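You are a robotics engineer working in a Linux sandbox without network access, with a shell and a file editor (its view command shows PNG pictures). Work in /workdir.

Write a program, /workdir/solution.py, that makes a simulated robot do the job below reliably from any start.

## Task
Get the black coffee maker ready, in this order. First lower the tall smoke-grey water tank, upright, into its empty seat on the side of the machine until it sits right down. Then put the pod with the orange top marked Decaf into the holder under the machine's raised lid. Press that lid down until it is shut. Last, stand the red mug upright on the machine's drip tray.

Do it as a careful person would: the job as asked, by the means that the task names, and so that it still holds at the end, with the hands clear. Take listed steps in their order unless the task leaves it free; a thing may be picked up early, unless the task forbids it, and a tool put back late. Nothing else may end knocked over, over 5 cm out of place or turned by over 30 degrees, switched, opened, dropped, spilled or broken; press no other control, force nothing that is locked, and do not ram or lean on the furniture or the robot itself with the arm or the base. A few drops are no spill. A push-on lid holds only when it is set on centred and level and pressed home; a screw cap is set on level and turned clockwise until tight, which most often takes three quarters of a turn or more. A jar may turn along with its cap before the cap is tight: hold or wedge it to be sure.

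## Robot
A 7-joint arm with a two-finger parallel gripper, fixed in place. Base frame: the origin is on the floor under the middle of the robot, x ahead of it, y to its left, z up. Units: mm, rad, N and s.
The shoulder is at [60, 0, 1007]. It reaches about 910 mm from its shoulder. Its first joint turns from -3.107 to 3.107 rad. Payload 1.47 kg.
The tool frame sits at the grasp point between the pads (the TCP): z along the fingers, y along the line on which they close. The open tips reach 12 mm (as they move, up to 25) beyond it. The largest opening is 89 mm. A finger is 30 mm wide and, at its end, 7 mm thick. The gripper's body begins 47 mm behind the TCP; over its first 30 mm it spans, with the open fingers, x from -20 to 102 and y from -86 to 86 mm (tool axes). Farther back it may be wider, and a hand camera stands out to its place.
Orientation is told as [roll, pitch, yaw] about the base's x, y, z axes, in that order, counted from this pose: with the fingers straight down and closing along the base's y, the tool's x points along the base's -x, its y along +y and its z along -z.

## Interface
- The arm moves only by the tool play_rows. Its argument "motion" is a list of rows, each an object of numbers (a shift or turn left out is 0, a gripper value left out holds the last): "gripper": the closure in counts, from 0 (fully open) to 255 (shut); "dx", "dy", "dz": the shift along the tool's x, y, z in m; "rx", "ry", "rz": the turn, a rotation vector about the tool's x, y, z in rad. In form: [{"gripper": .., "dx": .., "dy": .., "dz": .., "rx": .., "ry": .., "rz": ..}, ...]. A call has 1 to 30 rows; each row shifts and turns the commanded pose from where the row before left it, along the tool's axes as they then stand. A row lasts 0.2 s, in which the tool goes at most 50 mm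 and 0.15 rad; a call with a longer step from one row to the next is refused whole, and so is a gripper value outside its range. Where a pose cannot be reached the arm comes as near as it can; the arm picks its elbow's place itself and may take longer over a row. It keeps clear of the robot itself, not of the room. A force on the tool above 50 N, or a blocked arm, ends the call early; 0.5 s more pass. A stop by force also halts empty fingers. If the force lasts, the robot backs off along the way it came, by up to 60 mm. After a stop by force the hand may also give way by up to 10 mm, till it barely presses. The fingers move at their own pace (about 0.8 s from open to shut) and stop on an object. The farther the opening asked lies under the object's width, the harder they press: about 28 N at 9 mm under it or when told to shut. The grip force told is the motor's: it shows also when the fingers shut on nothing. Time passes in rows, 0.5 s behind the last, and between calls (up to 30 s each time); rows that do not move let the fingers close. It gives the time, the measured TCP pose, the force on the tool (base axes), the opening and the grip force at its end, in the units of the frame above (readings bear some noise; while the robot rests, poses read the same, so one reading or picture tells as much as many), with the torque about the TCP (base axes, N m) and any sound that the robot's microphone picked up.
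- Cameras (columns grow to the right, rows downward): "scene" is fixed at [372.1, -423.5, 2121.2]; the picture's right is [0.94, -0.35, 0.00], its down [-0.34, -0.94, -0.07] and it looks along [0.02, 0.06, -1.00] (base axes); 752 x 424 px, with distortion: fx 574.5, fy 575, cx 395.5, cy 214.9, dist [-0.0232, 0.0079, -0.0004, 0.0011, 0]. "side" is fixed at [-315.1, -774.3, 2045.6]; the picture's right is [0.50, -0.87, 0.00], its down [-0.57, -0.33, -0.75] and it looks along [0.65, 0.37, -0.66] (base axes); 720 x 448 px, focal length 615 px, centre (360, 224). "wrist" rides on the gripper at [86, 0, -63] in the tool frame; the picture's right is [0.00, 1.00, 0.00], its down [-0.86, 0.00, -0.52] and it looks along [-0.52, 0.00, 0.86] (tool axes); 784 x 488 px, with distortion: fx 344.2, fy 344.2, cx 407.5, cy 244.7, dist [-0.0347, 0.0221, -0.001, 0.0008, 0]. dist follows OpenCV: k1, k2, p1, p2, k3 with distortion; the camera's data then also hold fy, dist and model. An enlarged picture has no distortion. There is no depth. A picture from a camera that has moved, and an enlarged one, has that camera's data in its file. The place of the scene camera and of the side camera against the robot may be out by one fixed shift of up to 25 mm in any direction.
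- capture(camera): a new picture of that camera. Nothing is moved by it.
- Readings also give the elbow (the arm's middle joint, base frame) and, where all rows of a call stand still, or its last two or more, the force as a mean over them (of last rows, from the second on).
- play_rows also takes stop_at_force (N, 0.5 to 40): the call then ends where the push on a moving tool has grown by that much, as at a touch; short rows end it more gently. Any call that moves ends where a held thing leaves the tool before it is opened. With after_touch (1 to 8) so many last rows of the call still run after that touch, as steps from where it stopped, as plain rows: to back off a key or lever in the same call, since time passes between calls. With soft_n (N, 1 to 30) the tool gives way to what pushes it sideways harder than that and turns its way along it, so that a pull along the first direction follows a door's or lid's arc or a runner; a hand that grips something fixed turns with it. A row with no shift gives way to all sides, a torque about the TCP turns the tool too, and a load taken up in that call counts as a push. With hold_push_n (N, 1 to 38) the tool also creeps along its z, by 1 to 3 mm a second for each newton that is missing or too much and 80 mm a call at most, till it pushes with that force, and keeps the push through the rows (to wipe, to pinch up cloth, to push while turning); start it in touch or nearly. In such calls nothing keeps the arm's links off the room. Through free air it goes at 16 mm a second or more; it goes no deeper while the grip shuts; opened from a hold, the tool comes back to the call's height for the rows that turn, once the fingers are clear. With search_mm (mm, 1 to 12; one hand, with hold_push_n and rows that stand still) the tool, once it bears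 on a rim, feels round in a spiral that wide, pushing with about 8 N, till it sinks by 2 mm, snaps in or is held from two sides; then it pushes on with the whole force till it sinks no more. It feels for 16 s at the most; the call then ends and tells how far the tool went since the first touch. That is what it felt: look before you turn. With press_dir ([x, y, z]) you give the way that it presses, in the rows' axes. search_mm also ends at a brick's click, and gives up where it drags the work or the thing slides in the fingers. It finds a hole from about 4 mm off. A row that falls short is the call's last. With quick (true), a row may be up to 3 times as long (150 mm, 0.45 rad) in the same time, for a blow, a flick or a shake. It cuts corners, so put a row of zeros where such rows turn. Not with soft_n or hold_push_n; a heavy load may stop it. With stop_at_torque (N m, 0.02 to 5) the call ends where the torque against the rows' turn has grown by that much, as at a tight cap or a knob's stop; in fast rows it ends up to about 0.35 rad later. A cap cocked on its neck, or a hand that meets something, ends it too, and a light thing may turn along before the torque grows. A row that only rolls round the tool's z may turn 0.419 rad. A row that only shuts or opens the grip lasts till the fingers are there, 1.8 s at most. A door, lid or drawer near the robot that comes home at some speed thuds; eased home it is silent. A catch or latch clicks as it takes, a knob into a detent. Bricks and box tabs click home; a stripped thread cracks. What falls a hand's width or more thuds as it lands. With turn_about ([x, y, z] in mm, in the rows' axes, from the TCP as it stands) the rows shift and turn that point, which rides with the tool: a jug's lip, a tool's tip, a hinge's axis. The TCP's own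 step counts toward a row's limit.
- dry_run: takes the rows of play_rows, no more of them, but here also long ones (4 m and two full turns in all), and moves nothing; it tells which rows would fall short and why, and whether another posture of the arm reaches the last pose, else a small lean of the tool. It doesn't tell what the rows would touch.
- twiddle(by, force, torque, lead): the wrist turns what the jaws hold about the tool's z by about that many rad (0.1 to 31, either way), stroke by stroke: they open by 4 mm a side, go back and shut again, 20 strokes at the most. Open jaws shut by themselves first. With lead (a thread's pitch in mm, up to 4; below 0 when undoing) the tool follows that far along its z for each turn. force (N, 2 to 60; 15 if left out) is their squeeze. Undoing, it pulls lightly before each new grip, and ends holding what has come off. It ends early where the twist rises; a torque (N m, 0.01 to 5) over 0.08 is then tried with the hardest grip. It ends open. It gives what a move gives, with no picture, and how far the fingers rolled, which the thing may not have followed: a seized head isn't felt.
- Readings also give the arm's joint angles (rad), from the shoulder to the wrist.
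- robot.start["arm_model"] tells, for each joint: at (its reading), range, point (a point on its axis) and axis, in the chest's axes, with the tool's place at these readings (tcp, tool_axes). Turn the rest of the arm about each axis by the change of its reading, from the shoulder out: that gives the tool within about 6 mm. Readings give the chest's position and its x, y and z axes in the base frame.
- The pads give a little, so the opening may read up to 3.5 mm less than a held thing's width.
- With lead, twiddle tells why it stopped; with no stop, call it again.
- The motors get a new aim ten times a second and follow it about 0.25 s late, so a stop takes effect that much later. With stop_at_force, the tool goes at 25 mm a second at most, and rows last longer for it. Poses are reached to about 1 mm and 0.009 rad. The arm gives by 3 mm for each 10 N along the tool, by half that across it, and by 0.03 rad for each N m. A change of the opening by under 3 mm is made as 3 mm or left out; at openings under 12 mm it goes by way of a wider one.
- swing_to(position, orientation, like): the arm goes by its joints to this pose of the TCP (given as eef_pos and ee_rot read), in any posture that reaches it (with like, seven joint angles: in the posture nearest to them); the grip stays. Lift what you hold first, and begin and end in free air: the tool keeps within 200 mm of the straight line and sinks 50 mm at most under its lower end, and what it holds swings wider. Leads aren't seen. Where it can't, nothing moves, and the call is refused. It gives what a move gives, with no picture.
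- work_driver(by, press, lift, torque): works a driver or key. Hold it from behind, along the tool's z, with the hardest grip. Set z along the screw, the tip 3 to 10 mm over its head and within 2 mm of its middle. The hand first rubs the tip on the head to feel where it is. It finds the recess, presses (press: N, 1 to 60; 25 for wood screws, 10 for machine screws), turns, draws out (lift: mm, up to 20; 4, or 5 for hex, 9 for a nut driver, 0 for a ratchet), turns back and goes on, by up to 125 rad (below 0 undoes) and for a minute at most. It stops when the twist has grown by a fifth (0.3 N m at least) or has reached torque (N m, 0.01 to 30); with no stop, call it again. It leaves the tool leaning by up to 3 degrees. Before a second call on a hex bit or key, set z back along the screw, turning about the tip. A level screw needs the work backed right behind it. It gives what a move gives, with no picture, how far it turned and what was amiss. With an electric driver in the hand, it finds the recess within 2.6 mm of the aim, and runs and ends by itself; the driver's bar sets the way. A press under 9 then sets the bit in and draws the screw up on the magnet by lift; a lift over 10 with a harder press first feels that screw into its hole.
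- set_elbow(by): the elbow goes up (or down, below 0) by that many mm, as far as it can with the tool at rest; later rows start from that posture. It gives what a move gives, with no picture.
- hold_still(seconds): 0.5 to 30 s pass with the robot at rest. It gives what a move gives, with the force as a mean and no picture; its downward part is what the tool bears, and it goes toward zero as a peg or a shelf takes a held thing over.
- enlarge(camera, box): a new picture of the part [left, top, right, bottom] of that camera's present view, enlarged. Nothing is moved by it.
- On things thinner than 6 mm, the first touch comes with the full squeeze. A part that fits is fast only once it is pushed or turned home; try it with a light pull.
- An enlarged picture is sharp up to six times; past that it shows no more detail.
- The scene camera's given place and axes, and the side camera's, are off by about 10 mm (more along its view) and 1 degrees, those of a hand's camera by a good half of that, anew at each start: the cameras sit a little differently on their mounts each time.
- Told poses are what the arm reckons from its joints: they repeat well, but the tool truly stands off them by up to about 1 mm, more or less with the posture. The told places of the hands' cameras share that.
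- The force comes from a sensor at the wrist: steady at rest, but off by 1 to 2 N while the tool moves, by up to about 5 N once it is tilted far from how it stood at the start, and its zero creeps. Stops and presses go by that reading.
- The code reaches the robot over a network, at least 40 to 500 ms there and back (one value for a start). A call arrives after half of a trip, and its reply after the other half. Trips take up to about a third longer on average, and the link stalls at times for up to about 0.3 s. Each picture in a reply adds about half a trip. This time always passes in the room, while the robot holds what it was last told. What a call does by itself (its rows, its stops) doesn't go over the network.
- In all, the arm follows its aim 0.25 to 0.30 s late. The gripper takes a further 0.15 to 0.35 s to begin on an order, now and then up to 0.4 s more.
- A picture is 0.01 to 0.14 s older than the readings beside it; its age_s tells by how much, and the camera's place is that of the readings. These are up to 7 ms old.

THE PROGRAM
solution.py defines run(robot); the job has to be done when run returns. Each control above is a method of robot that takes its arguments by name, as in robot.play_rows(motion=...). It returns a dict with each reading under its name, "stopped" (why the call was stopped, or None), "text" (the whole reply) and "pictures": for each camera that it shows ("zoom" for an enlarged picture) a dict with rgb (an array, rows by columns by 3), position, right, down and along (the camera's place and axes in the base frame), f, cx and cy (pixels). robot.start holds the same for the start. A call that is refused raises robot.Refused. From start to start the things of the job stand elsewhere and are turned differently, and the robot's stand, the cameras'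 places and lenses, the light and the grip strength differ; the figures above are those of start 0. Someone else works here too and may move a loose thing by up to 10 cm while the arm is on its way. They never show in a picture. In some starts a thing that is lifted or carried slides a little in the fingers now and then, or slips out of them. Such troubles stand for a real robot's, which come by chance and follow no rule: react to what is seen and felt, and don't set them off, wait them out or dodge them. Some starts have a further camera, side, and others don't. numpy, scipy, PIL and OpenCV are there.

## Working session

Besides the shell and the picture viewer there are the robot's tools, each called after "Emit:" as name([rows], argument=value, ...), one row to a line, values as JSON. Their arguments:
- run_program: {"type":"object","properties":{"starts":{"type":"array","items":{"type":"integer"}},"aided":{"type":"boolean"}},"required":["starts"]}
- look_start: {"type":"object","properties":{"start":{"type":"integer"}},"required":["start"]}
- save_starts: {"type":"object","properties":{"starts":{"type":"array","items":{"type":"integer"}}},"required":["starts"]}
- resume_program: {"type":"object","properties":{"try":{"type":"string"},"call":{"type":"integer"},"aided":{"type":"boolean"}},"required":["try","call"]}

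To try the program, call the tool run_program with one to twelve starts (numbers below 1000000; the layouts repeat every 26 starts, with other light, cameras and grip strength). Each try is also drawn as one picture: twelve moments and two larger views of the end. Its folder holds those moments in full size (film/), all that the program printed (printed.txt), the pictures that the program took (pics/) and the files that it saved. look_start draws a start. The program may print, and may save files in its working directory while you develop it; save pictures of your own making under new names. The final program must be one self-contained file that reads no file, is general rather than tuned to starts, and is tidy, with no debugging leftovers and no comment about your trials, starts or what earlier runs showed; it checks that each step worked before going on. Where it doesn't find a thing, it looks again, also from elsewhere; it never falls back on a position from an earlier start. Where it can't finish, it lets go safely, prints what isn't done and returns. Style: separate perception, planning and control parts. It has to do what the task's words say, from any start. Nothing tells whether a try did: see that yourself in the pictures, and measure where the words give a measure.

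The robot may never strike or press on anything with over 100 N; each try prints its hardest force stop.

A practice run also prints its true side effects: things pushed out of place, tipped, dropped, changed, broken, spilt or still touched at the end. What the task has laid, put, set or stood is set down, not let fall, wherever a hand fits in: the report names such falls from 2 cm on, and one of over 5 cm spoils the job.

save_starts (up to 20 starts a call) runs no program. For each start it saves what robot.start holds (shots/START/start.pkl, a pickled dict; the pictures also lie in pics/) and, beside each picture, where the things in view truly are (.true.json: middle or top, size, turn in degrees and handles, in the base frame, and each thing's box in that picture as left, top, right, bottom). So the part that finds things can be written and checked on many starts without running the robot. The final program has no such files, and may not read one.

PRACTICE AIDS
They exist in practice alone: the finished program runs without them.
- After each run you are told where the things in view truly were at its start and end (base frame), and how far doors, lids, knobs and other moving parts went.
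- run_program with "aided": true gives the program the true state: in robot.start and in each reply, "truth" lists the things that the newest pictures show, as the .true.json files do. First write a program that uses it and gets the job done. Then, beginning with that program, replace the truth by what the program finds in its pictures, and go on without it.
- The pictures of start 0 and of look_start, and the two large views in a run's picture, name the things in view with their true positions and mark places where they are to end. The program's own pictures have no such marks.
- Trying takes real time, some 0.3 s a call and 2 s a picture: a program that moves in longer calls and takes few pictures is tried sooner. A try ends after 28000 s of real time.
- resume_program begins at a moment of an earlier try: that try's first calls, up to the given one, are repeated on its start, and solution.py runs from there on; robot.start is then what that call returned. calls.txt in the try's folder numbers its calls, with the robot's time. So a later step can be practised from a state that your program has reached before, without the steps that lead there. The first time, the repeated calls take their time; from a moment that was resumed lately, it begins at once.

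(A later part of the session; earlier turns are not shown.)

```bash
cd /workdir; ls; cat dev.py; cat devdrop.py; cat devdrop0.py; wc -l src/*
```

```text
ba.py
ba8.pkl
build.py
cam.py
crop.py
dbg.py
dev.py
devdrop.py
devdrop0.py
devlid.py
ds.py
e1.py
e2.py
e3.py
e_goto.py
ed.py
exp1.py
fake.py
fall.sh
final_run039.py
final_run042.py
fstub.py
kin.py
lib0.py
mm.py
mont.py
mv.py
o0.txt
o1.txt
ortho.py
ov.py
ov2.py
ov3.py
p1.py
p10.py
p11.py
p12.py
p2.py
p3.py
p4.py
p5.py
p6.py
p7.py
p8.py
p9.py
pics
probe.py
pv.py
q1.py
q2.py
q3.py
q4.py
q5.py
q6.py
q7.py
q8.py
r1.py
r10.py
r11.py
r12.py
r13.py
r14.py
r15.py
r16.py
r17.py
r18.py
r19.py
r2.py
r3.py
r4.py
r5.py
r6.py
r7.py
r8.py
r9.py
replay.py
runs
sfm.pkl
sfm.py
shots
sol_dev.py
solution.py
src
src_bak1
src_bak2
src_bak3
src_bak4
src_bak5
src_bak6
src_bak7
start0
stub.py
summ.py
sv.py
sw.py
t1.py
t2.py
t3.py
t4.py
t5.py
t6.py
t7.py
t_things.py
tr.py
tune.pkl
tune.py
tv.py
v
x.py
def dip_of(vector): return float(np.degrees(np.arctan2(-vector[2], np.hypot(vector[0], vector[1]))))
import pickle as _pk,time as _time
np.set_printoptions(precision=1,suppress=True,linewidth=200)
META=[];TR={};DEV={}
def _see(r):
    if 'truth' not in r: return
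    if 'true' not in DEV:
        t=[t for t in r['truth'] if t['name'] in('drip tray','pod holder')][0];DEV['true']=inverse(stand(*t['top'][:2],0,t['yaw']))
    for t in r['truth']:
        n={'water tank':'tank','coffee pod':'pod','mug':'mug'}.get(t['name'])
        if n:
            P=DEV['true']@stand(*t['centre'],t['yaw'])@shift(-18*(n=='mug'),0,-dict(tank=125,pod=21.5,mug=48)[n])
            if n=='pod' and P[1,3]>100 and P[0,3]>150: continue
            TR[n]=P;TR[n+'_tilt']=t['tilt']
        if t['name']=='pod lid': TR['lid']=t['now']
def _picture(s,cam):
    if not META: _see(s.robot.start)
    r=s.robot.capture(camera=cam);_see(r);p=dict(r['pictures'][cam]);p.pop('rgb')
    f=_sys._getframe(2);tag=f.f_code.co_name
    META.append(dict(p,cam=cam,tag=tag,tool=inverse(s.hand.base)@s.hand.tool,true=DEV.get('true'),base=s.hand.base,err=s.cameras['wrist'].error,w=s.hand.width,T=dict(TR),W=dict(s.world.poses),lid=s.world.lid,t=s.hand.reading['t'],q=s.hand.joints));_pk.dump(META,open('meta.pkl','wb'))
    return r['pictures'][cam]
Sight.picture=_picture
def _off(s,thing,P,tag,lim):
    if P is None: print(f"  t{s.hand.reading['t']} pic{len(META)-1} {tag} {thing.name} None");return
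    if thing.name in TR:
        T=TR[thing.name];d=(P-T)[:3,3]
        if np.linalg.norm(d)>lim or TR[thing.name+'_tilt']>2 or thing is MUG and abs(wrap(yaw_of(P)-yaw_of(T)))>10: print(f"  t{s.hand.reading['t']} pic{len(META)-1} {tag} {thing.name} error",d,f'yaw {wrap(yaw_of(P)-yaw_of(T),360 if thing is MUG else 180):.0f} tilt {tilt_of(P):.1f} true',TR[thing.name+'_tilt'])
_me=Sight.measure
def _measure(s,thing,guess,views):
    P=_me(s,thing,guess,views);_off(s,thing,P,_sys._getframe(1).f_code.co_name,4);return P
Sight.measure=_measure
_ih=Sight.in_hand
def _in_hand(s,thing,guess):
    P=_ih(s,thing,guess)
    if P is not None:
        _off(s,thing,P,'in_hand',4.5)
        if sum(gap(P,guess))>4: print(f"  t{s.hand.reading['t']} pic{len(META)-1} slid {thing.name}",(P-guess)[:3,3],round(gap(P,guess)[1],1),'at',P[:3,3])
    elif thing is TANK: _off(s,thing,P,'in_hand',4)
    return P
Sight.in_hand=_in_hand
_up=Sight.update
def _update(s,thing,views):
    ok=_up(s,thing,views);_off(s,thing,s.world.poses[thing.name] if ok else None,'update',5);return ok
Sight.update=_update
_lr=Job.look_round
def _look_round(s):
    _lr(s)
    if 'true' in DEV: D=s.hand.base@inverse(DEV['true']);print('base error',D[:2,3],round(yaw_of(D),2),'t',s.hand.reading['t'])
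Job.look_round=_look_round
import sys as _sys
_tr=Planner.transfer
def _transfer(s,thing,now):
    b=_tr(s,thing,now)
    if b: g=b.route[0]@b.grasp.tool;print(f'{b.thing.name}:{"" if b.final else "*"}{b.grasp.kind} c{b.cost:.0f} h{heading_of(g[:,2]):.0f} d{dip_of(g[:,2]):.0f}',b.route[0][:3,3])
    return b
Planner.transfer=_transfer
_sw=Control.swing
def _swing(s,j,t):
    ok=_sw(s,j,t)
    if not ok or np.abs(s.joints-j).max()>.35 or s.stopped: print('  swing off',j.round(2).tolist(),s.joints.round(2).tolist(),s.stopped)
    return ok
Control.swing=_swing
_pl=Control.play
def _play(s,poses,**o):
    ok=_pl(s,poses,**o)
    if (not ok and 'as much as was asked' not in s.stopped) or s.reading.get('heard','click')!='click': print('  t',s.reading['t'],'STOP',s.stopped,s.reading.get('heard'),s.tool[:3,3],s.width,s.force)
    return ok
Control.play=_play
_ch=Job.check_hold
def _check_hold(s,plan):
    if plan.thing is POD and not 14<s.hand.reading['grasp_force']<23 and DEV.get('sq') is not plan: DEV['sq']=plan;print('  squeeze',s.hand.reading['grasp_force'],s.hand.width)
    return _ch(s,plan)
Job.check_hold=_check_hold
_run=run
class _R:
    def __init__(s,r): s._r=r
    def __getattr__(s,k):
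        f=getattr(s._r,k)
        if k in('start','Refused'): return f
        def g(**kw):
            try: return f(**kw)
            except s._r.Refused as e: print('  REFUSED',k,str(e)[:300],{a:np.round(b,2).tolist() for a,b in kw.items() if a in('position','orientation')});raise
        return g
def run(robot): _run(_R(robot))
# practice only: lets the pod fall a few times to exercise the recovery
DROP=dict(left=4,rng=None)
Job.TRIES=30
_carry=Job.carry
def _dcarry(s,plan):
    if plan.thing is not POD or not plan.final or DROP['left']==0: return _carry(s,plan)
    if DROP['rng'] is None: DROP['rng']=np.random.default_rng(int(abs(plan.route[0][0,3])*1000))
    rng,hand=DROP['rng'],s.hand;DROP['left']-=1
    plan.grasp=replace(plan.grasp,tool=inverse(plan.route[0])@hand.tool)
    for p in plan.route[1:-3]: hand.line(p@plan.grasp.tool,120)
    h=rng.uniform(45,110);x=rng.uniform(-20,20)
    p=shift(x,rng.uniform(-10,5))@raised(plan.route[-3],COUNTER_Z+h)
    hand.line(p@plan.grasp.tool,120)
    a=rng.uniform(-100,100);tilt=rng.uniform(18,28)
    R=turn('z',a)@turn('x',-tilt)@turn('z',-a);c=apply(p,(0,0,30))
    hand.line(shift(*c)@R@shift(*-c)@p@plan.grasp.tool,120)
    hand.grip(70);s.robot.hold_still(seconds=2);hand.line(shift(z=20)@p@plan.grasp.tool,120);hand.grip(0)
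    print(f'DROP from {h:.0f} dir {a:.0f}')
    raise Mishap('The pod slipped out')
Job.carry=_dcarry
_loc=Job.locate
def _dloc(s,thing):
    n=len(META)
    try: _loc(s,thing)
    finally:
        P=s.world.poses.get(thing.name);T=TR.get(thing.name)
        print(f' located in {len(META)-n} pics',None if P is None else (apply(P,(0,0,22)),round(tilt_of(P)),round(heading_of(P[:,2]))),'true',apply(T,(0,0,21.5)),TR[thing.name+'_tilt'],round(yaw_of(T)))
Job.locate=_dloc
def _dshut(s): raise Failed('practice over')
Job.shut_lid=_dshut
def _off(s,thing,P,tag,lim):
    if P is None: print(f"  t{s.hand.reading['t']} pic{len(META)-1} {tag} {thing.name} None");return
    if thing is POD:
        d=apply(P,(0,0,21.5))-apply(TR['pod'],(0,0,21.5))
        if np.linalg.norm(d)>lim+1: print(f"  t{s.hand.reading['t']} pic{len(META)-1} {tag} pod error",d,f'tilt {tilt_of(P):.0f} true',TR['pod_tilt'])
# practice only: lets the pod fall a few times to exercise the recovery
DROP=dict(left=0,rng=None)
Job.TRIES=30
_carry=Job.carry
def _dcarry(s,plan):
    if plan.thing is not POD or not plan.final or DROP['left']==0: return _carry(s,plan)
    if DROP['rng'] is None: DROP['rng']=np.random.default_rng(int(abs(plan.route[0][0,3])*1000))
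    rng,hand=DROP['rng'],s.hand;DROP['left']-=1
    plan.grasp=replace(plan.grasp,tool=inverse(plan.route[0])@hand.tool)
    for p in plan.route[1:-3]: hand.line(p@plan.grasp.tool,120)
    h=rng.uniform(45,110);x=rng.uniform(-20,20)
    p=shift(x,rng.uniform(-10,5))@raised(plan.route[-3],COUNTER_Z+h)
    hand.line(p@plan.grasp.tool,120)
    a=rng.uniform(-100,100);tilt=rng.uniform(18,28)
    R=turn('z',a)@turn('x',-tilt)@turn('z',-a);c=apply(p,(0,0,30))
    hand.line(shift(*c)@R@shift(*-c)@p@plan.grasp.tool,120)
    hand.grip(70);s.robot.hold_still(seconds=2);hand.line(shift(z=20)@p@plan.grasp.tool,120);hand.grip(0)
    print(f'DROP from {h:.0f} dir {a:.0f}')
    raise Mishap('The pod slipped out')
Job.carry=_dcarry
_loc=Job.locate
def _dloc(s,thing):
    n=len(META)
    try: _loc(s,thing)
    finally:
        P=s.world.poses.get(thing.name);T=TR.get(thing.name)
        print(f' located in {len(META)-n} pics',None if P is None else (apply(P,(0,0,22)),round(tilt_of(P)),round(heading_of(P[:,2]))),'true',apply(T,(0,0,21.5)),TR[thing.name+'_tilt'],round(yaw_of(T)))
Job.locate=_dloc
def _dshut(s): raise Failed('practice over')
Job.shut_lid=_dshut
def _off(s,thing,P,tag,lim):
    if P is None: print(f"  t{s.hand.reading['t']} pic{len(META)-1} {tag} {thing.name} None");return
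    if thing is POD:
        d=apply(P,(0,0,21.5))-apply(TR['pod'],(0,0,21.5))
        if np.linalg.norm(d)>lim+1: print(f"  t{s.hand.reading['t']} pic{len(META)-1} {tag} pod error",d,f'tilt {tilt_of(P):.0f} true',TR['pod_tilt'])
   159 src/a_head.py
   214 src/b_shapes.py
   619 src/c_percept.py
   687 src/d_plan.py
    95 src/e_control.py
   338 src/f_job.py
  2112 total
```

```bash
cd /workdir; cat src/f_job.py
```

```text
# ======================================================================================================
# The job
# ======================================================================================================

class Mishap(Exception):
    """Something went otherwise than planned; the step is to be taken up again after a new look."""


class Bump(Mishap):
    """The hand or its load met something, which may have been shifted."""


class Job:
    """Takes the steps in their order, and checks each before it goes on."""

    TRIES = 10

    def __init__(self, robot):
        self.robot = robot
        self.hand = Control(robot)
        self.world = World()
        self.sight = Sight(robot, self.hand, self.world)
        self.planner = None
        self.load = None

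    def run(self):
        steps = [("the tank is not in its seat", lambda: self.bring(TANK)),
                 ("the pod is not in the holder", lambda: self.bring(POD)),
                 ("the lid is not shut", self.shut_lid),
                 ("the mug is not on the drip tray", lambda: self.bring(MUG))]
        try:
            self.survey()
            while steps:
                steps[0][1]()
                steps.pop(0)
            print("The coffee maker is ready.")
        except (Failed, Mishap, self.robot.Refused) as reason:
            print(f"Stopped: {reason}. Not done: " + "; ".join(text for text, _ in steps) + ".")
        self.stand_clear()

    # Getting about and looking

    def rebase(self, base):
        self.hand.base = base
        self.planner = Planner(Arm(self.robot.start, base), self.world)

    def draw_back(self):
        """A straight move of the empty hand out into open space."""
        joints = self.hand.joints
        away = self.planner.open_space(joints, self.hand.width, False)
        if away is not joints:
            self.hand.line(self.hand.tool @ inverse(self.planner.arm.tool(joints)[0]) @ self.planner.arm.tool(away)[0])

    def go(self, joints, opening, path):
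        """Brings the empty hand, opened this far, to the beginning of a path, in this posture or one as good."""
        hand, planner = self.hand, self.planner
        allowed = planner.strain_along(joints, path) + 1.5

        def arrives(now):
            end = planner.glide(now, path[:1], max(opening, hand.width))
            return end is not None and planner.strain_along(end, path) <= allowed

        for _ in range(7):
            if not arrives(hand.joints):
                self.draw_back()
                hand.grip(opening)
                self.travel(planner.open_space(joints, opening, True), arrives)
                allowed += 2
            if arrives(hand.joints):
                hand.grip(opening)
                if hand.line(path[0]):
                    return
        raise Mishap("The arm found no way to where it was to go")

    def travel(self, joints, good):
        """Goes through open space to a posture: led by the tool where that ends in a good one, else in swings."""
        hand, planner = self.hand, self.planner
        way = planner.way(hand.joints, joints, hand.width)
        if way is None:
            return
        way = [hand.joints] + way
        tools = planner.trace(way)
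        end = planner.glide(hand.joints, tools, hand.width)
        if end is not None and good(end):
            hand.play(tools)
            return
        for hop in [hop for a, b in zip(way, way[1:]) for hop in planner.hops(a, b)]:
            tool = planner.arm.tool(hop)[0]
            if not hand.swing(hop, tool) and planner.glide(hand.joints, [tool], hand.width) is not None:
                hand.line(tool)
            if np.abs(hand.joints - hop).max() > 0.35:
                planner.arm.missed.append(hop)
                return

    def look_at(self, target, heading, dip, distance, shun=()):
        """A picture of the target from about this side, or None if the hand can't get there."""
        joints = self.planner.view(target, heading, dip, distance, self.hand.joints, shun)
        if joints is None:
            return None
        try:
            self.go(joints, FULL_OPENING, self.planner.arm.tool(joints))
        except Mishap:
            return None
        return self.sight.wrist()

    def survey(self):
        """Finds the machine and the loose things, first from the ceiling and then closely."""
        self.rebase(self.sight.machine_roughly())
        self.sight.update_from_above(THINGS)
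        self.world.doubt, self.world.unseen = 55, TANK_HEIGHT
        self.look_round()

    def look_round(self):
        """Measures the machine from several sides, and the loose things in the same pictures."""
        world, views, base = self.world, [], None
        for heading, dip, distance in [(90, 45, 470), (120, 40, 370), (55, 50, 370), (90, 30, 420), (80, 60, 400),
                                       (100, 50, 520), (40, 40, 480)]:
            view = self.look_at((0, -20, 1120), heading, dip, distance, [view.eye for view in views])
            if view is None:
                continue
            views.append(view)
            base = self.sight.machine_closely(views)
            if base is not None:
                self.rebase(base)
                world.doubt = 5
                world.unseen = max([thing.height for thing in THINGS if thing.name not in world.poses], default=0)
                if len(views) >= 4:
                    break
        if base is None:
            raise Failed("the coffee maker could not be measured")
        world.doubt = world.unseen = 0
        for thing in world.loose:
            self.sight.update(thing, views)

    def locate(self, thing):
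        """Looks down at a thing: where it is thought to be, then along the counter, and at its home."""
        world = self.world
        self.draw_back()
        self.sight.update_from_above((thing,))
        places = [(x, -80, COUNTER_Z, 50) for x in (0, 250, -110, 420)]
        places.insert(1, (*thing.home[:3, 3], 30))
        if thing.name in world.poses:
            pose = world.poses[thing.name]
            on_counter = level_under(pose[:3, 3] + (0, 0, 10)) == COUNTER_Z
            places = [(*pose[:3, 3], dip) for dip in ((65, 45) if on_counter else (30,))] + places
        eyes = []
        for x, y, z, dip in places:
            world.unseen = thing.height
            target = np.array([x, y, z + thing.height * 0.9])
            heading = np.clip(heading_of(target - self.planner.arm.shoulder), 45, 110)
            view = self.look_at(target, heading, dip, 280, eyes)
            world.unseen = 0
            if view is not None:
                eyes.append(view.eye)
                if self.sight.update(thing, [view]):
                    return
        raise Failed(f"the {thing.name} is nowhere to be seen")

    # Moving things

    def bring(self, thing):
        """Brings a thing to its place, by way of a handier spot if need be."""
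        world, mishap = self.world, None
        for _ in range(self.TRIES):
            if isinstance(mishap, Bump):
                self.look_round()
            self.sight.update_from_above([other for other in world.loose if other is not TANK])
            if mishap or thing is MUG or thing.name not in world.poses:
                self.locate(thing)
            if thing.is_home(world.poses[thing.name]):
                break
            plan, mishap = self.transfer_for(thing), None
            grip = plan.route[0] @ plan.grasp.tool
            try:
                self.take(plan)
                self.carry(plan)
                self.set_down(plan)
            except Mishap as error:
                print(f"{error}; looking again.")
                mishap = error
                world.failures.append(grip)
                self.let_go()
            if not mishap and thing.is_home(world.poses[thing.name]):
                break
        else:
            raise Failed(f"the {thing.name} didn't get to its place in {self.TRIES} tries")
        world.loose.remove(thing)

    def transfer_for(self, thing):
        """The next transfer. Where none is found, the thing is looked at once more."""
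        plan = self.planner.transfer(thing, self.hand.joints)
        if plan is None:
            self.locate(thing)
            plan = self.planner.transfer(thing, self.hand.joints)
        if plan is None:
            raise Failed(f"the {thing.name} can't be taken where it is")
        return plan

    def take(self, plan):
        """Closes in on the thing, with a new look at each stop, and grips it."""
        hand, thing, grasp = self.hand, plan.thing, plan.grasp
        self.go(plan.joints, grasp.opening, plan.path())
        stops = len(grasp.way_out)
        for stop in range(1, stops + 1):
            self.check_place(plan, 25 if stop == 1 else 10)
            goal = grasp.approach(plan.route[0])[stop]
            if not (hand.line(goal, 40, stop_at_force=6) if stop == stops else hand.line(goal, 90)):
                hand.line(grasp.approach(plan.route[0])[stop - 1], 60)
                raise Bump("The hand touched something")
            if stop >= stops - 1:
                hand.settle(goal)
        self.check_place(plan, 10)
        hand.grip(grasp.width - 2 if thing.frail else 0)
        hand.keep_hold()
        self.load = plan
        if not grasp.fits(hand.width):
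            raise Mishap(f"The {grasp.kind} grip on the {thing.name} shut to {hand.width:.0f} mm")

    def check_place(self, plan, leeway):
        """Looks at the thing again, and fits the plan to where it is if that is near enough."""
        thing, views = plan.thing, [self.sight.wrist()]
        pose = self.sight.measure(thing, plan.route[0], views)
        if pose is None:
            del self.world.poses[thing.name]
            self.sight.update(thing, views)
            raise Mishap(f"The {thing.name} is not where it was")
        self.world.poses[thing.name] = pose
        distance, degrees = gap(plan.route[0], pose)
        if distance > leeway or degrees > leeway / 1.5:
            raise Mishap(f"The {thing.name} is {distance:.0f} mm and {degrees:.0f} degrees off")
        plan.route[:2] = pose, raised(pose, plan.route[1][2, 3])

    def check_hold(self, plan):
        """Makes sure that the thing is still held, and measures how it sits in the fingers. False if it doesn't
        show where it should."""
        self.hand.keep_hold()
        if not plan.grasp.fits(self.hand.width):
            raise Mishap(f"The {plan.thing.name} slipped out")
        pose = self.sight.in_hand(plan.thing, self.hand.tool @ inverse(plan.grasp.tool))
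        if pose is not None:
            plan.grasp = replace(plan.grasp, tool=inverse(pose) @ self.hand.tool)
        return pose is not None

    def carry(self, plan):
        """Leads the thing to over its goal. If it slides too far on the way, it is to be gripped anew."""
        hand = self.hand
        plan.grasp = first = replace(plan.grasp, tool=inverse(plan.route[0]) @ hand.tool)
        for step, (before, pose) in enumerate(zip(plan.route, plan.route[1:-1]), 1):
            if sum(gap(before, pose)) < 1:
                continue
            guard = {"stop_at_force": 10} if plan.final and pose is plan.route[-2] else {}
            arrived = hand.line(pose @ plan.grasp.tool, 90, **guard)
            astray = not self.check_hold(plan) and not is_tipped(plan.thing, plan.route[0])
            if not arrived:
                hand.line(before @ plan.grasp.tool, 40, stop_at_force=15)
                raise Bump(f"The {plan.thing.name} was held up on its way")
            slid, leant = gap(first.tool, plan.grasp.tool)
            if (astray and self.planner.can_stand(plan.thing, pose) or
                    (slid > plan.thing.most_slide or leant > 5) and not self.planner.best_led_on(plan, step)):
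                raise Mishap(f"The {plan.thing.name} has slid in the fingers")
            hand.settle(pose @ plan.grasp.tool, 2.0)
        hand.settle(plan.route[-2] @ plan.grasp.tool)

    def set_down(self, plan):
        """Lowers the thing until it is borne at the right height, lets go, draws back and looks."""
        hand, thing, goal = self.hand, plan.thing, plan.route[-1]
        lowest = goal if plan.sink else shift(z=-8) @ goal
        for x, y in [(0, 0), (0, 0), (3, 4), (-3, 4), (3, -4), (-3, -4)]:
            aside = shift(x, y)
            hand.line(aside @ plan.route[-2] @ plan.grasp.tool, 40)
            hand.line(aside @ lowest @ plan.grasp.tool, 20, stop_at_force=5 if x else 3)
            self.check_hold(plan)
            if (hand.tool @ inverse(plan.grasp.tool))[2, 3] - goal[2, 3] < 5:
                break
        else:
            raise Bump(f"The {thing.name} doesn't go down")
        grasp = plan.grasp
        pose = hand.tool @ inverse(grasp.tool)
        hand.grip(grasp.opening)
        self.load = None
        for tool in grasp.approach(pose)[-2::-1]:
            hand.line(tool, 70)
        pose = self.sight.measure(thing, shift(z=-plan.sink) @ pose, [self.sight.wrist()])
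        if pose is None:
            del self.world.poses[thing.name]
            raise Mishap(f"The {thing.name} is not where it was let go")
        self.world.poses[thing.name] = pose

    def let_go(self):
        """Sets down what is still held, wherever that is, and draws the hand back."""
        hand, plan = self.hand, self.load
        if plan is None:
            return
        pose = hand.tool @ inverse(plan.grasp.tool)
        rest = self.world.poses[plan.thing.name] = resting(plan.thing, pose)
        if plan.grasp.fits(hand.width):
            hand.line(raised(rest, max(pose[2, 3], rest[2, 3] + 8)) @ plan.grasp.tool, 40, stop_at_force=4)
            hand.line(shift(z=-30) @ rest @ plan.grasp.tool, 25, stop_at_force=4)
            pose = self.world.poses[plan.thing.name] = hand.tool @ inverse(plan.grasp.tool)
        hand.grip(plan.grasp.opening)
        self.load = None
        for tool in plan.grasp.approach(pose)[-2::-1]:
            hand.line(tool, 60, stop_at_force=12)

    # The lid

    def shut_lid(self):
        """Leads the lid down with the shut fingers and presses it until its catch takes."""
        hand, latched = self.hand, False
        for reach in (98, 118, 98):
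            joints, down, out = self.planner.lid_stroke(reach, hand.joints)
            if joints is None:
                continue
            self.go(joints, 0, interpolate(down + out))
            hand.line(down[1], 80)
            hand.clicked = False
            hand.play(interpolate(down[1:], 6), stop_at_force=20)
            while not hand.clicked and hand.force[2] < 42 and hand.tool[2, 3] > down[-1][2, 3] - 14:
                hand.line(shift(z=-3) @ hand.tool, 15)
            latched |= hand.clicked
            hand.settle(out[0], 4.0)
            hand.line(out[1], 70)
            self.world.lid = self.sight.lid_angle(self.sight.wrist(), latched)
            if latched and self.world.lid == 0:
                return
        raise Failed("the lid's catch didn't take")

    def stand_clear(self):
        try:
            if self.planner is not None:
                self.let_go()
                self.draw_back()
        except self.robot.Refused:
            print("The hand could not be drawn back.")


def run(robot):
    Job(robot).run()
```

```bash
cd /workdir; cat src/d_plan.py | head -400
```

```text
# ======================================================================================================
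# Planning
# ======================================================================================================

class Arm:
    """The arm's kinematics in the machine's frame. All methods take many postures at once."""

    LIMIT_MARGIN = 0.12
    STRAIGHTEST_ELBOW = 0.55

    def __init__(self, start, base):
        model = start["arm_model"]
        chest = shift(*start["chest position"])
        chest[:3, :3] = np.transpose(start["chest axes"])
        chest = base @ chest
        self.zero = np.array(model["at"])
        self.limits = np.array(model["range"]) + (self.LIMIT_MARGIN, -self.LIMIT_MARGIN)
        self.limits[3, 0] = self.STRAIGHTEST_ELBOW
        self.points = apply(chest, model["point"])
        self.axes = unit(np.array(model["axis"]) @ chest[:3, :3].T)
        tool = shift(*model["tcp"])
        tool[:3, :3] = Rotation.from_matrix(np.transpose(model["tool_axes"])).as_matrix()
        self.tool_at_zero = chest @ tool
        self.shoulder = self.points[0]
        self.facing = yaw_of(base)
        self.stand = [part.moved(base) for part in ROBOT_STAND]
        self.missed = []
        self.crosses = np.array([np.cross(np.eye(3), axis) for axis in self.axes])

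    def chain(self, joints):
        """The tool's pose, and a point on each joint's axis with that axis."""
        count = len(joints)
        change = (joints - self.zero)[:, :, None, None]
        turns = np.eye(3) + np.sin(change) * self.crosses + (1 - np.cos(change)) * (self.crosses @ self.crosses)
        rotation, offset = np.tile(np.eye(3), (count, 1, 1)), np.zeros((count, 3))
        points, axes = np.empty((count, 7, 3)), np.empty((count, 7, 3))
        for i in range(7):
            points[:, i], axes[:, i] = rotation @ self.points[i] + offset, rotation @ self.axes[i]
            rotation = rotation @ turns[:, i]
            offset = points[:, i] - rotation @ self.points[i]
        tool = np.tile(np.eye(4), (count, 1, 1))
        tool[:, :3, :3], tool[:, :3, 3] = rotation, offset
        return tool @ self.tool_at_zero, points, axes

    def tool(self, joints):
        return self.chain(np.atleast_2d(joints))[0]

    def step(self, joints, goals):
        """The least change of the joints that heads for the goals, and how far off these are (mm)."""
        tool, points, axes = self.chain(joints)
        lever = 300.0
        error = np.c_[(goals[:, :3, 3] - tool[:, :3, 3]) / lever,
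                      Rotation.from_matrix(goals[:, :3, :3] @ tool[:, :3, :3].transpose(0, 2, 1)).as_rotvec()]
        columns = np.concatenate([np.cross(axes, tool[:, None, :3, 3] - points) / lever, axes], 2)
        normal = columns.transpose(0, 2, 1) @ columns + 3e-4 * np.eye(6)
        change = (columns @ np.linalg.solve(normal, error[:, :, None]))[:, :, 0]
        change /= np.maximum(1, np.abs(change).max(1, keepdims=True) / 0.4)
        return change, np.linalg.norm(error, axis=1) * lever

    def solve(self, seeds, goals, rounds=40):
        """Postures for the goals, grown from the seeds, and whether each reaches its goal."""
        joints = np.array(seeds, float)
        for _ in range(rounds):
            change, error = self.step(joints, goals)
            joints = np.clip(joints + change, *self.limits.T)
        return joints, error < 1.0

    def follow(self, joints, paths):
        """The postures that the arm passes when it is led along paths, and whether it keeps to each."""
        postures, kept = [], np.ones(len(joints), bool)
        for goals in paths.transpose(1, 0, 2, 3):
            before = joints
            for _ in range(3):
                change, error = self.step(joints, goals)
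                joints = joints + change
            kept &= (error < 1.5) & (np.abs(joints - before).max(1) < 0.4)
            postures.append(joints)
        postures = np.stack(postures, 1)
        return postures, kept & (self.slack(postures).min(1) > -0.03)

    def slack(self, joints):
        return np.minimum(joints - self.limits[:, 0], self.limits[:, 1] - joints).min(-1)

    def sure(self, joints):
        """Tells for each posture whether a swing can be trusted to end in it: elbow high, wrist bent,
        and unlike those that swings have missed."""
        points = self.chain(joints)[1] - self.shoulder
        elbow, wrist = points[:, 3], points[:, 5]
        upright = np.abs(unit(np.cross(wrist, elbow))[:, 2]) < 0.5
        high = (elbow[:, 2] > 185) | upright & (elbow[:, 2] > wrist[:, 2]) & (np.hypot(*wrist[:, :2].T) > 400)
        fresh = np.all([np.abs(joints - missed).max(1) > 0.3 for missed in self.missed], axis=0)
        return high & fresh & (np.abs(joints[:, 5]) > 0.45) & (self.slack(joints) > 0.05)

    def reaches(self, tool):
        """A quick test that rules out poses whose wrist would be too far from the shoulder."""
        x, y, z = apply(inverse(tool), self.shoulder)
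        return np.hypot(np.hypot(x, y) - 76, z + 247) < 642

    def seeds(self, goal, count, rng):
        """Postures with a raised elbow to begin the search from."""
        bearing = np.radians(wrap(heading_of(apply(goal, (0, 0, -250)) - self.shoulder) - self.facing))
        seeds = rng.normal((0, 0.2, 0, 1.6, 0, 0.8, 0), (0, 0.5, 0.7, 0.3, 1.5, 0.5, 1.3), (count, 7))
        seeds[:, 0] = bearing - 0.8 * seeds[:, 2]
        return np.clip(seeds, *self.limits.T)

    def balls(self, joints):
        """The tool's pose, and the arm as balls: upper arm, elbow and forearm, wrist."""
        tool, points, axes = self.chain(joints)
        shoulder, elbow, wrist = points[:, 0], points[:, 3], points[:, 5]
        tip, along = tool[:, :3, 3], tool[:, :3, 2]
        upper = [(shoulder + (elbow - shoulder) * share, 68) for share in (0.45, 0.75)]
        fore = [(elbow + axes[:, 3] * side, 60) for side in (-45, 45)]
        fore += [(wrist - axes[:, 4] * back, radius) for back, radius in [(270, 58), (210, 52), (155, 50)]]
        fore += [(wrist - axes[:, 4] * back + axes[:, 5] * side, 38) for back in (100, 50, 0) for side in (-28, 28)]
        flange = [((wrist + tip - along * 247) / 2, 42)]
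        flange += [(tip - along * back, radius) for back, radius in [(170, 41), (200, 42), (230, 42), (257, 48)]]
        return tool, [np.stack([np.c_[at, np.full(len(at), radius)] for at, radius in part], 1)
                      for part in (upper, fore, flange)]

    def clearance(self, joints, solids):
        """The room between the arm, without its hand, and the solids or the robot itself."""
        tool, (upper, fore, flange) = self.balls(joints)
        outer = np.concatenate([fore, flange], 1)
        hand = placed(tool, np.array([(0, 0, -5, 45), (0, 45, -70, 42), (0, -45, -70, 42), (0, 0, -115, 58),
                                      (94, 0, -84, 24)], float))
        room = np.minimum(room_round(outer, solids + self.stand), room_round(upper, solids + self.stand[1:]))
        room = np.minimum(room, room_round(hand, self.stand))
        for a, b in [(hand, np.concatenate([upper, fore[:, :9]], 1)), (flange, upper)]:
            a, b = a[:, :, None], b[:, None]
            between = np.linalg.norm(a[..., :3] - b[..., :3], axis=3) - a[..., 3] - b[..., 3]
            room = np.minimum(room, between.min((1, 2)))
        return room


def placed(poses, local):
    """Balls given in a moving frame, at each of its poses."""
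    centres = local[:, :3] @ poses[:, :3, :3].transpose(0, 2, 1) + poses[:, None, :3, 3]
    return np.concatenate([centres, np.broadcast_to(local[:, 3:], centres.shape[:2] + (1,))], 2)


def room_round(clouds, solids, most=80.0):
    """For each cloud of balls, the least distance to any of the solids."""
    room = np.full(len(clouds), most)
    middles = clouds[:, :, :3].mean(1)
    sizes = (np.linalg.norm(clouds[:, :, :3] - middles[:, None], axis=2) + clouds[:, :, 3]).max(1)
    for solid in solids:
        near = solid.distance(middles) - sizes < room
        if near.any():
            room[near] = np.minimum(room[near], (solid.distance(clouds[near, :, :3]) - clouds[near, :, 3]).min(1))
    return room


def without(solids, *names):
    return [solid for solid in solids if solid.name not in names]


@dataclass
class World:
    """What is known of the workplace: the loose things' poses and the lid's angle. All may be off by the
    doubt, and anywhere on the counter there may be something not yet seen, up to that height. Failures are the
    tool's poses for grips that came to nothing."""
    poses: dict = field(default_factory=dict)
    lid: float = LID_RAISED
    doubt: float = 0.0
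    unseen: float = 0.0
    loose: list = field(default_factory=lambda: list(THINGS))
    failures: list = field(default_factory=list)

    def things(self, but=None):
        return [part for thing in THINGS if thing is not but and thing.name in self.poses
                for part in thing.at(self.poses[thing.name])]

    def solids(self, but=None):
        loose = self.things(but)
        if self.unseen:
            loose.append(box("unseen", COUNTER_X, (COUNTER_Y[0], 60), (COUNTER_Z, COUNTER_Z + self.unseen)))
        solids = KITCHEN + MACHINE + lid_solids(self.lid) + loose
        return [solid.grown(self.doubt) for solid in solids] if self.doubt else solids


@dataclass(frozen=True)
class Grasp:
    """A way to take a thing: the tool's pose and its way out in the thing's frame, and the openings."""
    kind: str
    tool: np.ndarray
    way_out: list
    opening: float
    width: float
    cost: float = 0.0

    def fits(self, width):
        """Tells whether the fingers, shut this far, hold what they should."""
        return max(self.width - 6, 1.2) < width < self.width + 5

    def approach(self, pose):
        """Waypoints from free air to the grip, for the thing at this pose."""
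        return [pose @ shift(*offset) @ self.tool for offset in self.way_out[::-1]] + [pose @ self.tool]


@dataclass
class Transfer:
    """A thing is taken, led through the poses of a route and let go at the last one. Where the fingers don't fit
    in, it has the last short way still to sink."""
    thing: Thing
    grasp: Grasp
    route: list
    cost: float = 0.0
    final: bool = True
    sink: float = 0.0
    joints: np.ndarray = None

    def path(self):
        return np.concatenate([interpolate(self.grasp.approach(self.route[0])),
                               interpolate(self.route) @ self.grasp.tool,
                               interpolate(self.grasp.approach(self.route[-1])[::-1])])


def shortfall(room, wanted):
    """The cost of having less room than wanted."""
    return np.maximum(0, 1 - room / wanted) ** 2 * 10


def backwards(heading, *steps):
    """Offsets against a heading, each given as how far back and how far up."""
    return [apply(turn("z", heading), (-back, 0, up)) for back, up in steps]


def raised(pose, z):
    return shift(z=z - pose[2, 3]) @ pose


def gripping(point, heading, dip, width, overlap, roll=0.0):
    """The tool's pose with the shut fingertips reaching past a point by the overlap."""
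    return shift(*point) @ aim(heading, dip, roll) @ shift(z=overlap - tip_reach(width))


def finger_drop(dip, overlap):
    """How far the lowest corner of such fingers lies under that point."""
    return overlap * np.sin(np.radians(dip)) + PAD_HALF_WIDTH * np.cos(np.radians(dip))


def tank_grasps(final):
    """Pinches of a long wall over the tank's middle. In the seat only the outer wall has room for a finger."""
    point = (-TANK_HALF[0] + TANK_WALL / 2, 0, TANK_HEIGHT - 12)
    for heading, dip in [(90, 40)] if final else itertools.product((90, -90), (40, 55, 70, 85)):
        yield Grasp("wall", gripping(point, heading, dip, TANK_WALL, 12),
                    backwards(heading, (0, 40), (30, 75), (90, 100)), 22, TANK_WALL, abs(dip - 55) / 30)


POD_SINK = 7.0


def pod_grasps(final):
    """Grips across the pod's top, for the holder with flat fingers that stay above it. A pod that lies on its side
    is taken by its sides to stand it up, or by its ends to shift it; one whose top is out of reach, by its cup."""
    def tool(heading, dip, overlap, roll=0):
        over_holder = HOLDER_TOP_Z - HOLDER_FLOOR_Z + 3 - POD_SINK + finger_drop(dip, overlap)
        return gripping((0, 0, over_holder if final else POD_HEIGHT - 5), heading, dip, POD_GRIP, overlap, roll)

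    def head_on(kind, grip, opening, width, cost):
        return Grasp(kind, grip, [-back * grip[:3, 2] for back in (35, 60)], opening, width, cost)

    for heading, dip in itertools.product(range(0, 360, 15), (15, 18, 21) if final else (9, 22, 30, 45, 65, 85)):
        way_out = ([(10, 3), (70, 12), (130, 40)] if dip < 10 else [(10, 12), (70, 45), (130, 65)] if dip < 40
                   else [(5, 30), (25, 75), (50, 130)])
        yield Grasp("top", tool(heading, dip, 15), backwards(heading, *way_out), 68, POD_GRIP,
                    abs(dip - (15 if final else 45)) / 20)
    upright, rolled = ((12, 18), ()) if final else ((-71, -64, -48, -28, -8, 20, 45, 65), (-8, 15, 40, 62, 77, 88))
    for dip, roll in [(dip, 0) for dip in upright] + [(dip, 180) for dip in rolled]:
        yield head_on("side", tool(-90, dip, 10, roll), 68, POD_GRIP, 3 + abs(dip + 8) / 60)
    if final:
        return
    for dip, roll in [(-20, 180), (-30, 180), (-38, 0), (-53, 0), (-68, 0), (-85, 0), (-95, 0)]:
        yield head_on("cup", gripping((0, 0, POD_HEIGHT / 2 - 2), -90, dip, POD_WAIST, 8, roll), 68, POD_WAIST, 6)
    for side, dip in itertools.product((90, -90), (10, 17, 25, 45, 65, 85, 105)):
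        grip = shift(z=POD_HEIGHT / 2) @ turn("x", -90) @ gripping((0, 0, finger_drop(dip, 8) - 8), side - 90, dip,
                                                                   POD_HEIGHT, 8)
        yield head_on("ends", grip, 62, POD_HEIGHT, 4 + abs(dip - 55) / 60)


def mug_grasps(final):
    """Grips round the body or of the handle; askew on its bar, or round the brim, only to shift the mug."""
    width = 2 * MUG_RADIUS
    for heading, dip, height in itertools.product(range(-60, 61, 15), (8, 14), (55, 68)):
        yield Grasp("body", gripping((0, 0, height), heading, dip, width, 9),
                    backwards(heading, (58, 8), (95, 25), (140, 55)), FULL_OPENING, width, (heading / 60) ** 2)
    for dip in (10, 20, 30):
        yield Grasp("handle", gripping((HANDLE_REACH - 12, 0, 62), 180, dip, 2 * HANDLE_RADIUS, 12),
                    backwards(180, (35, 10), (75, 35), (120, 60)), 50, 2 * HANDLE_RADIUS, 0.5)
    if final:
        return
    for heading, dip in itertools.product((140, 150, 165, 195, 210, 220), (14, 25)):
        yield Grasp("bar", gripping((HANDLE_REACH - HANDLE_RADIUS, 0, 47), heading, dip, 2 * HANDLE_RADIUS, 10),
                    backwards(heading, (30, 10), (60, 45), (80, 80)), 40, 2 * HANDLE_RADIUS,
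                    5 + abs(heading - 180) / 15)
    for heading, dip in itertools.product(range(0, 360, 15), (12, 25, 45, 65)):
        over_handle = dip < 40 or abs(wrap(heading - 90, 180)) < 40
        height = (HANDLE_Z[1] + 3 if over_handle else 68) + finger_drop(dip, 12)
        way_out = [(25, 25), (70, 50), (130, 70)] if dip < 40 else [(10, 40), (40, 70), (80, 110)]
        yield Grasp("brim", gripping((0, 0, height), heading, dip, width, 12), backwards(heading, *way_out),
                    FULL_OPENING, width, 1 + 1.5 * over_handle + abs(dip - 45) / 30)


def lid_push(angle, heading, dip, reach):
    """The tool's pose with shut fingers on the lid, their lower edge this far out from the hinge."""
    tip = tip_reach(0)
    heights = np.arange(0, 70, 0.5)
    poses = np.tile(aim(heading, dip) @ shift(PAD_HALF_WIDTH, 0, -tip), (len(heights), 1, 1))
    poses[:, :3, 3] += apply(lid_pose(angle), grid((-10,), (-reach,), heights))
    fingers = grid((-PAD_HALF_WIDTH, -8, 0, PAD_HALF_WIDTH), (-7, 0, 7), np.linspace(tip - 45, tip, 16))
    first_clear = np.argmax(room_round(placed(poses, balls(fingers, 0)), lid_solids(angle)) > 0)
    return poses[first_clear]


class Planner:
    """Chooses grasps, routes and postures that keep the hand, its load and the arm clear."""

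    LEAST_ROOM = 3.0
    SEEDS = 14

    def __init__(self, arm, world):
        self.arm, self.world = arm, world
        self.rng = np.random.default_rng(0)

    # Postures

    def postures_for(self, paths, solids, now):
        """For each path the cost of following it and the best posture to begin it in, or None."""
        longest = max(len(path) for path in paths)
        padded = np.array([np.r_[path, np.repeat(path[-1:], longest - len(path), 0)] for path in paths])
        owner = np.repeat(np.arange(len(paths)), self.SEEDS)
        seeds = np.concatenate([np.r_[[now], self.arm.seeds(path[0], self.SEEDS - 1, self.rng)] for path in paths])
        begin, reached = self.arm.solve(seeds, padded[owner, 0])
        reached[reached] = self.arm.clearance(begin[reached], solids) > 8
        best = [(np.inf, None)] * len(paths)
        if reached.any():
            owner = owner[reached]
            postures, kept = self.arm.follow(begin[reached], padded[owner])
            for index, joints in zip(owner[kept], postures[kept]):
                cost = self.strain(joints[:len(paths[index])], solids) + 0.3 * np.linalg.norm(joints[0] - now)
                cost += 1.5 * (not self.arm.sure(joints[:1])[0])
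                if cost < best[index][0]:
                    best[index] = (cost, joints[0])
        return best

    def strain(self, postures, solids):
        """The cost of passing through these postures: for want of room, near joint limits, for fast joints."""
        room = self.arm.clearance(postures, solids).min()
        if room < 8:
            return np.inf
        steps = np.abs(np.diff(postures, axis=0, prepend=postures[:1]))
        return (shortfall(room, 45) + 0.3 * shortfall(self.arm.slack(postures).min(), 0.35)
                + 6 * steps.max() + 0.1 * steps.sum())

    def strain_along(self, joints, path):
        postures, kept = self.arm.follow(joints[None], path[None])
        return self.strain(postures[0], self.world.solids()) if kept[0] else np.inf

    def glide(self, now, tools, opening):
        """The posture in which the arm ends when its empty hand is led through poses, or None if that isn't clear."""
        postures, kept = self.arm.follow(now[None], interpolate([self.arm.tool(now)[0], *tools])[None])
        rooms = self.room(postures[0], opening)
        wanted = min(25, rooms[0] - 5, max(rooms[-1] - 5, self.LEAST_ROOM))
        return postures[0, -1] if kept[0] and rooms.min() > wanted else None

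    def trace(self, postures):
        """The tool's poses while the joints turn evenly from each posture to the next."""
        parts = [np.linspace(a, b, int(np.abs(b - a).max() / 0.02) + 2) for a, b in zip(postures, postures[1:])]
        tools = self.arm.tool(np.concatenate(parts))
        kept = [tools[0]]
        for tool, after in zip(tools, tools[1:]):
            distance, degrees = gap(kept[-1], after)
            if distance > 28 or degrees > 6:
                kept.append(tool)
        return kept[1:] + [tools[-1]]

    def room(self, joints, opening):
        """The room for the arm and the empty hand in each posture."""
        solids = self.world.solids()
        hand = room_round(placed(self.arm.tool(joints), hand_balls(opening)), solids)
        return np.minimum(hand, self.arm.clearance(joints, solids))

    def way(self, now, goal, opening):
        """Postures through which the empty arm can swing in straight lines, or None."""
        ends = np.array([now, goal])
        at_ends = self.room(ends, opening)

        def clear(a, b):
            joints = np.linspace(a, b, int(np.abs(b - a).max() / 0.04) + 2)
            from_ends = np.abs(joints[:, None] - ends).max(2)
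            wanted = np.minimum(35, (np.minimum(at_ends - 2, 10) + 100 * from_ends).min(1))
            return (self.room(joints, opening) > wanted).all()

        def shortened(postures):
            if len(postures) == 1:
                return []
            farthest = next(i for i in range(len(postures) - 1, 0, -1) if i == 1 or clear(postures[0], postures[i]))
            return [postures[farthest]] + shortened(postures[farthest:])

        if clear(now, goal):
```

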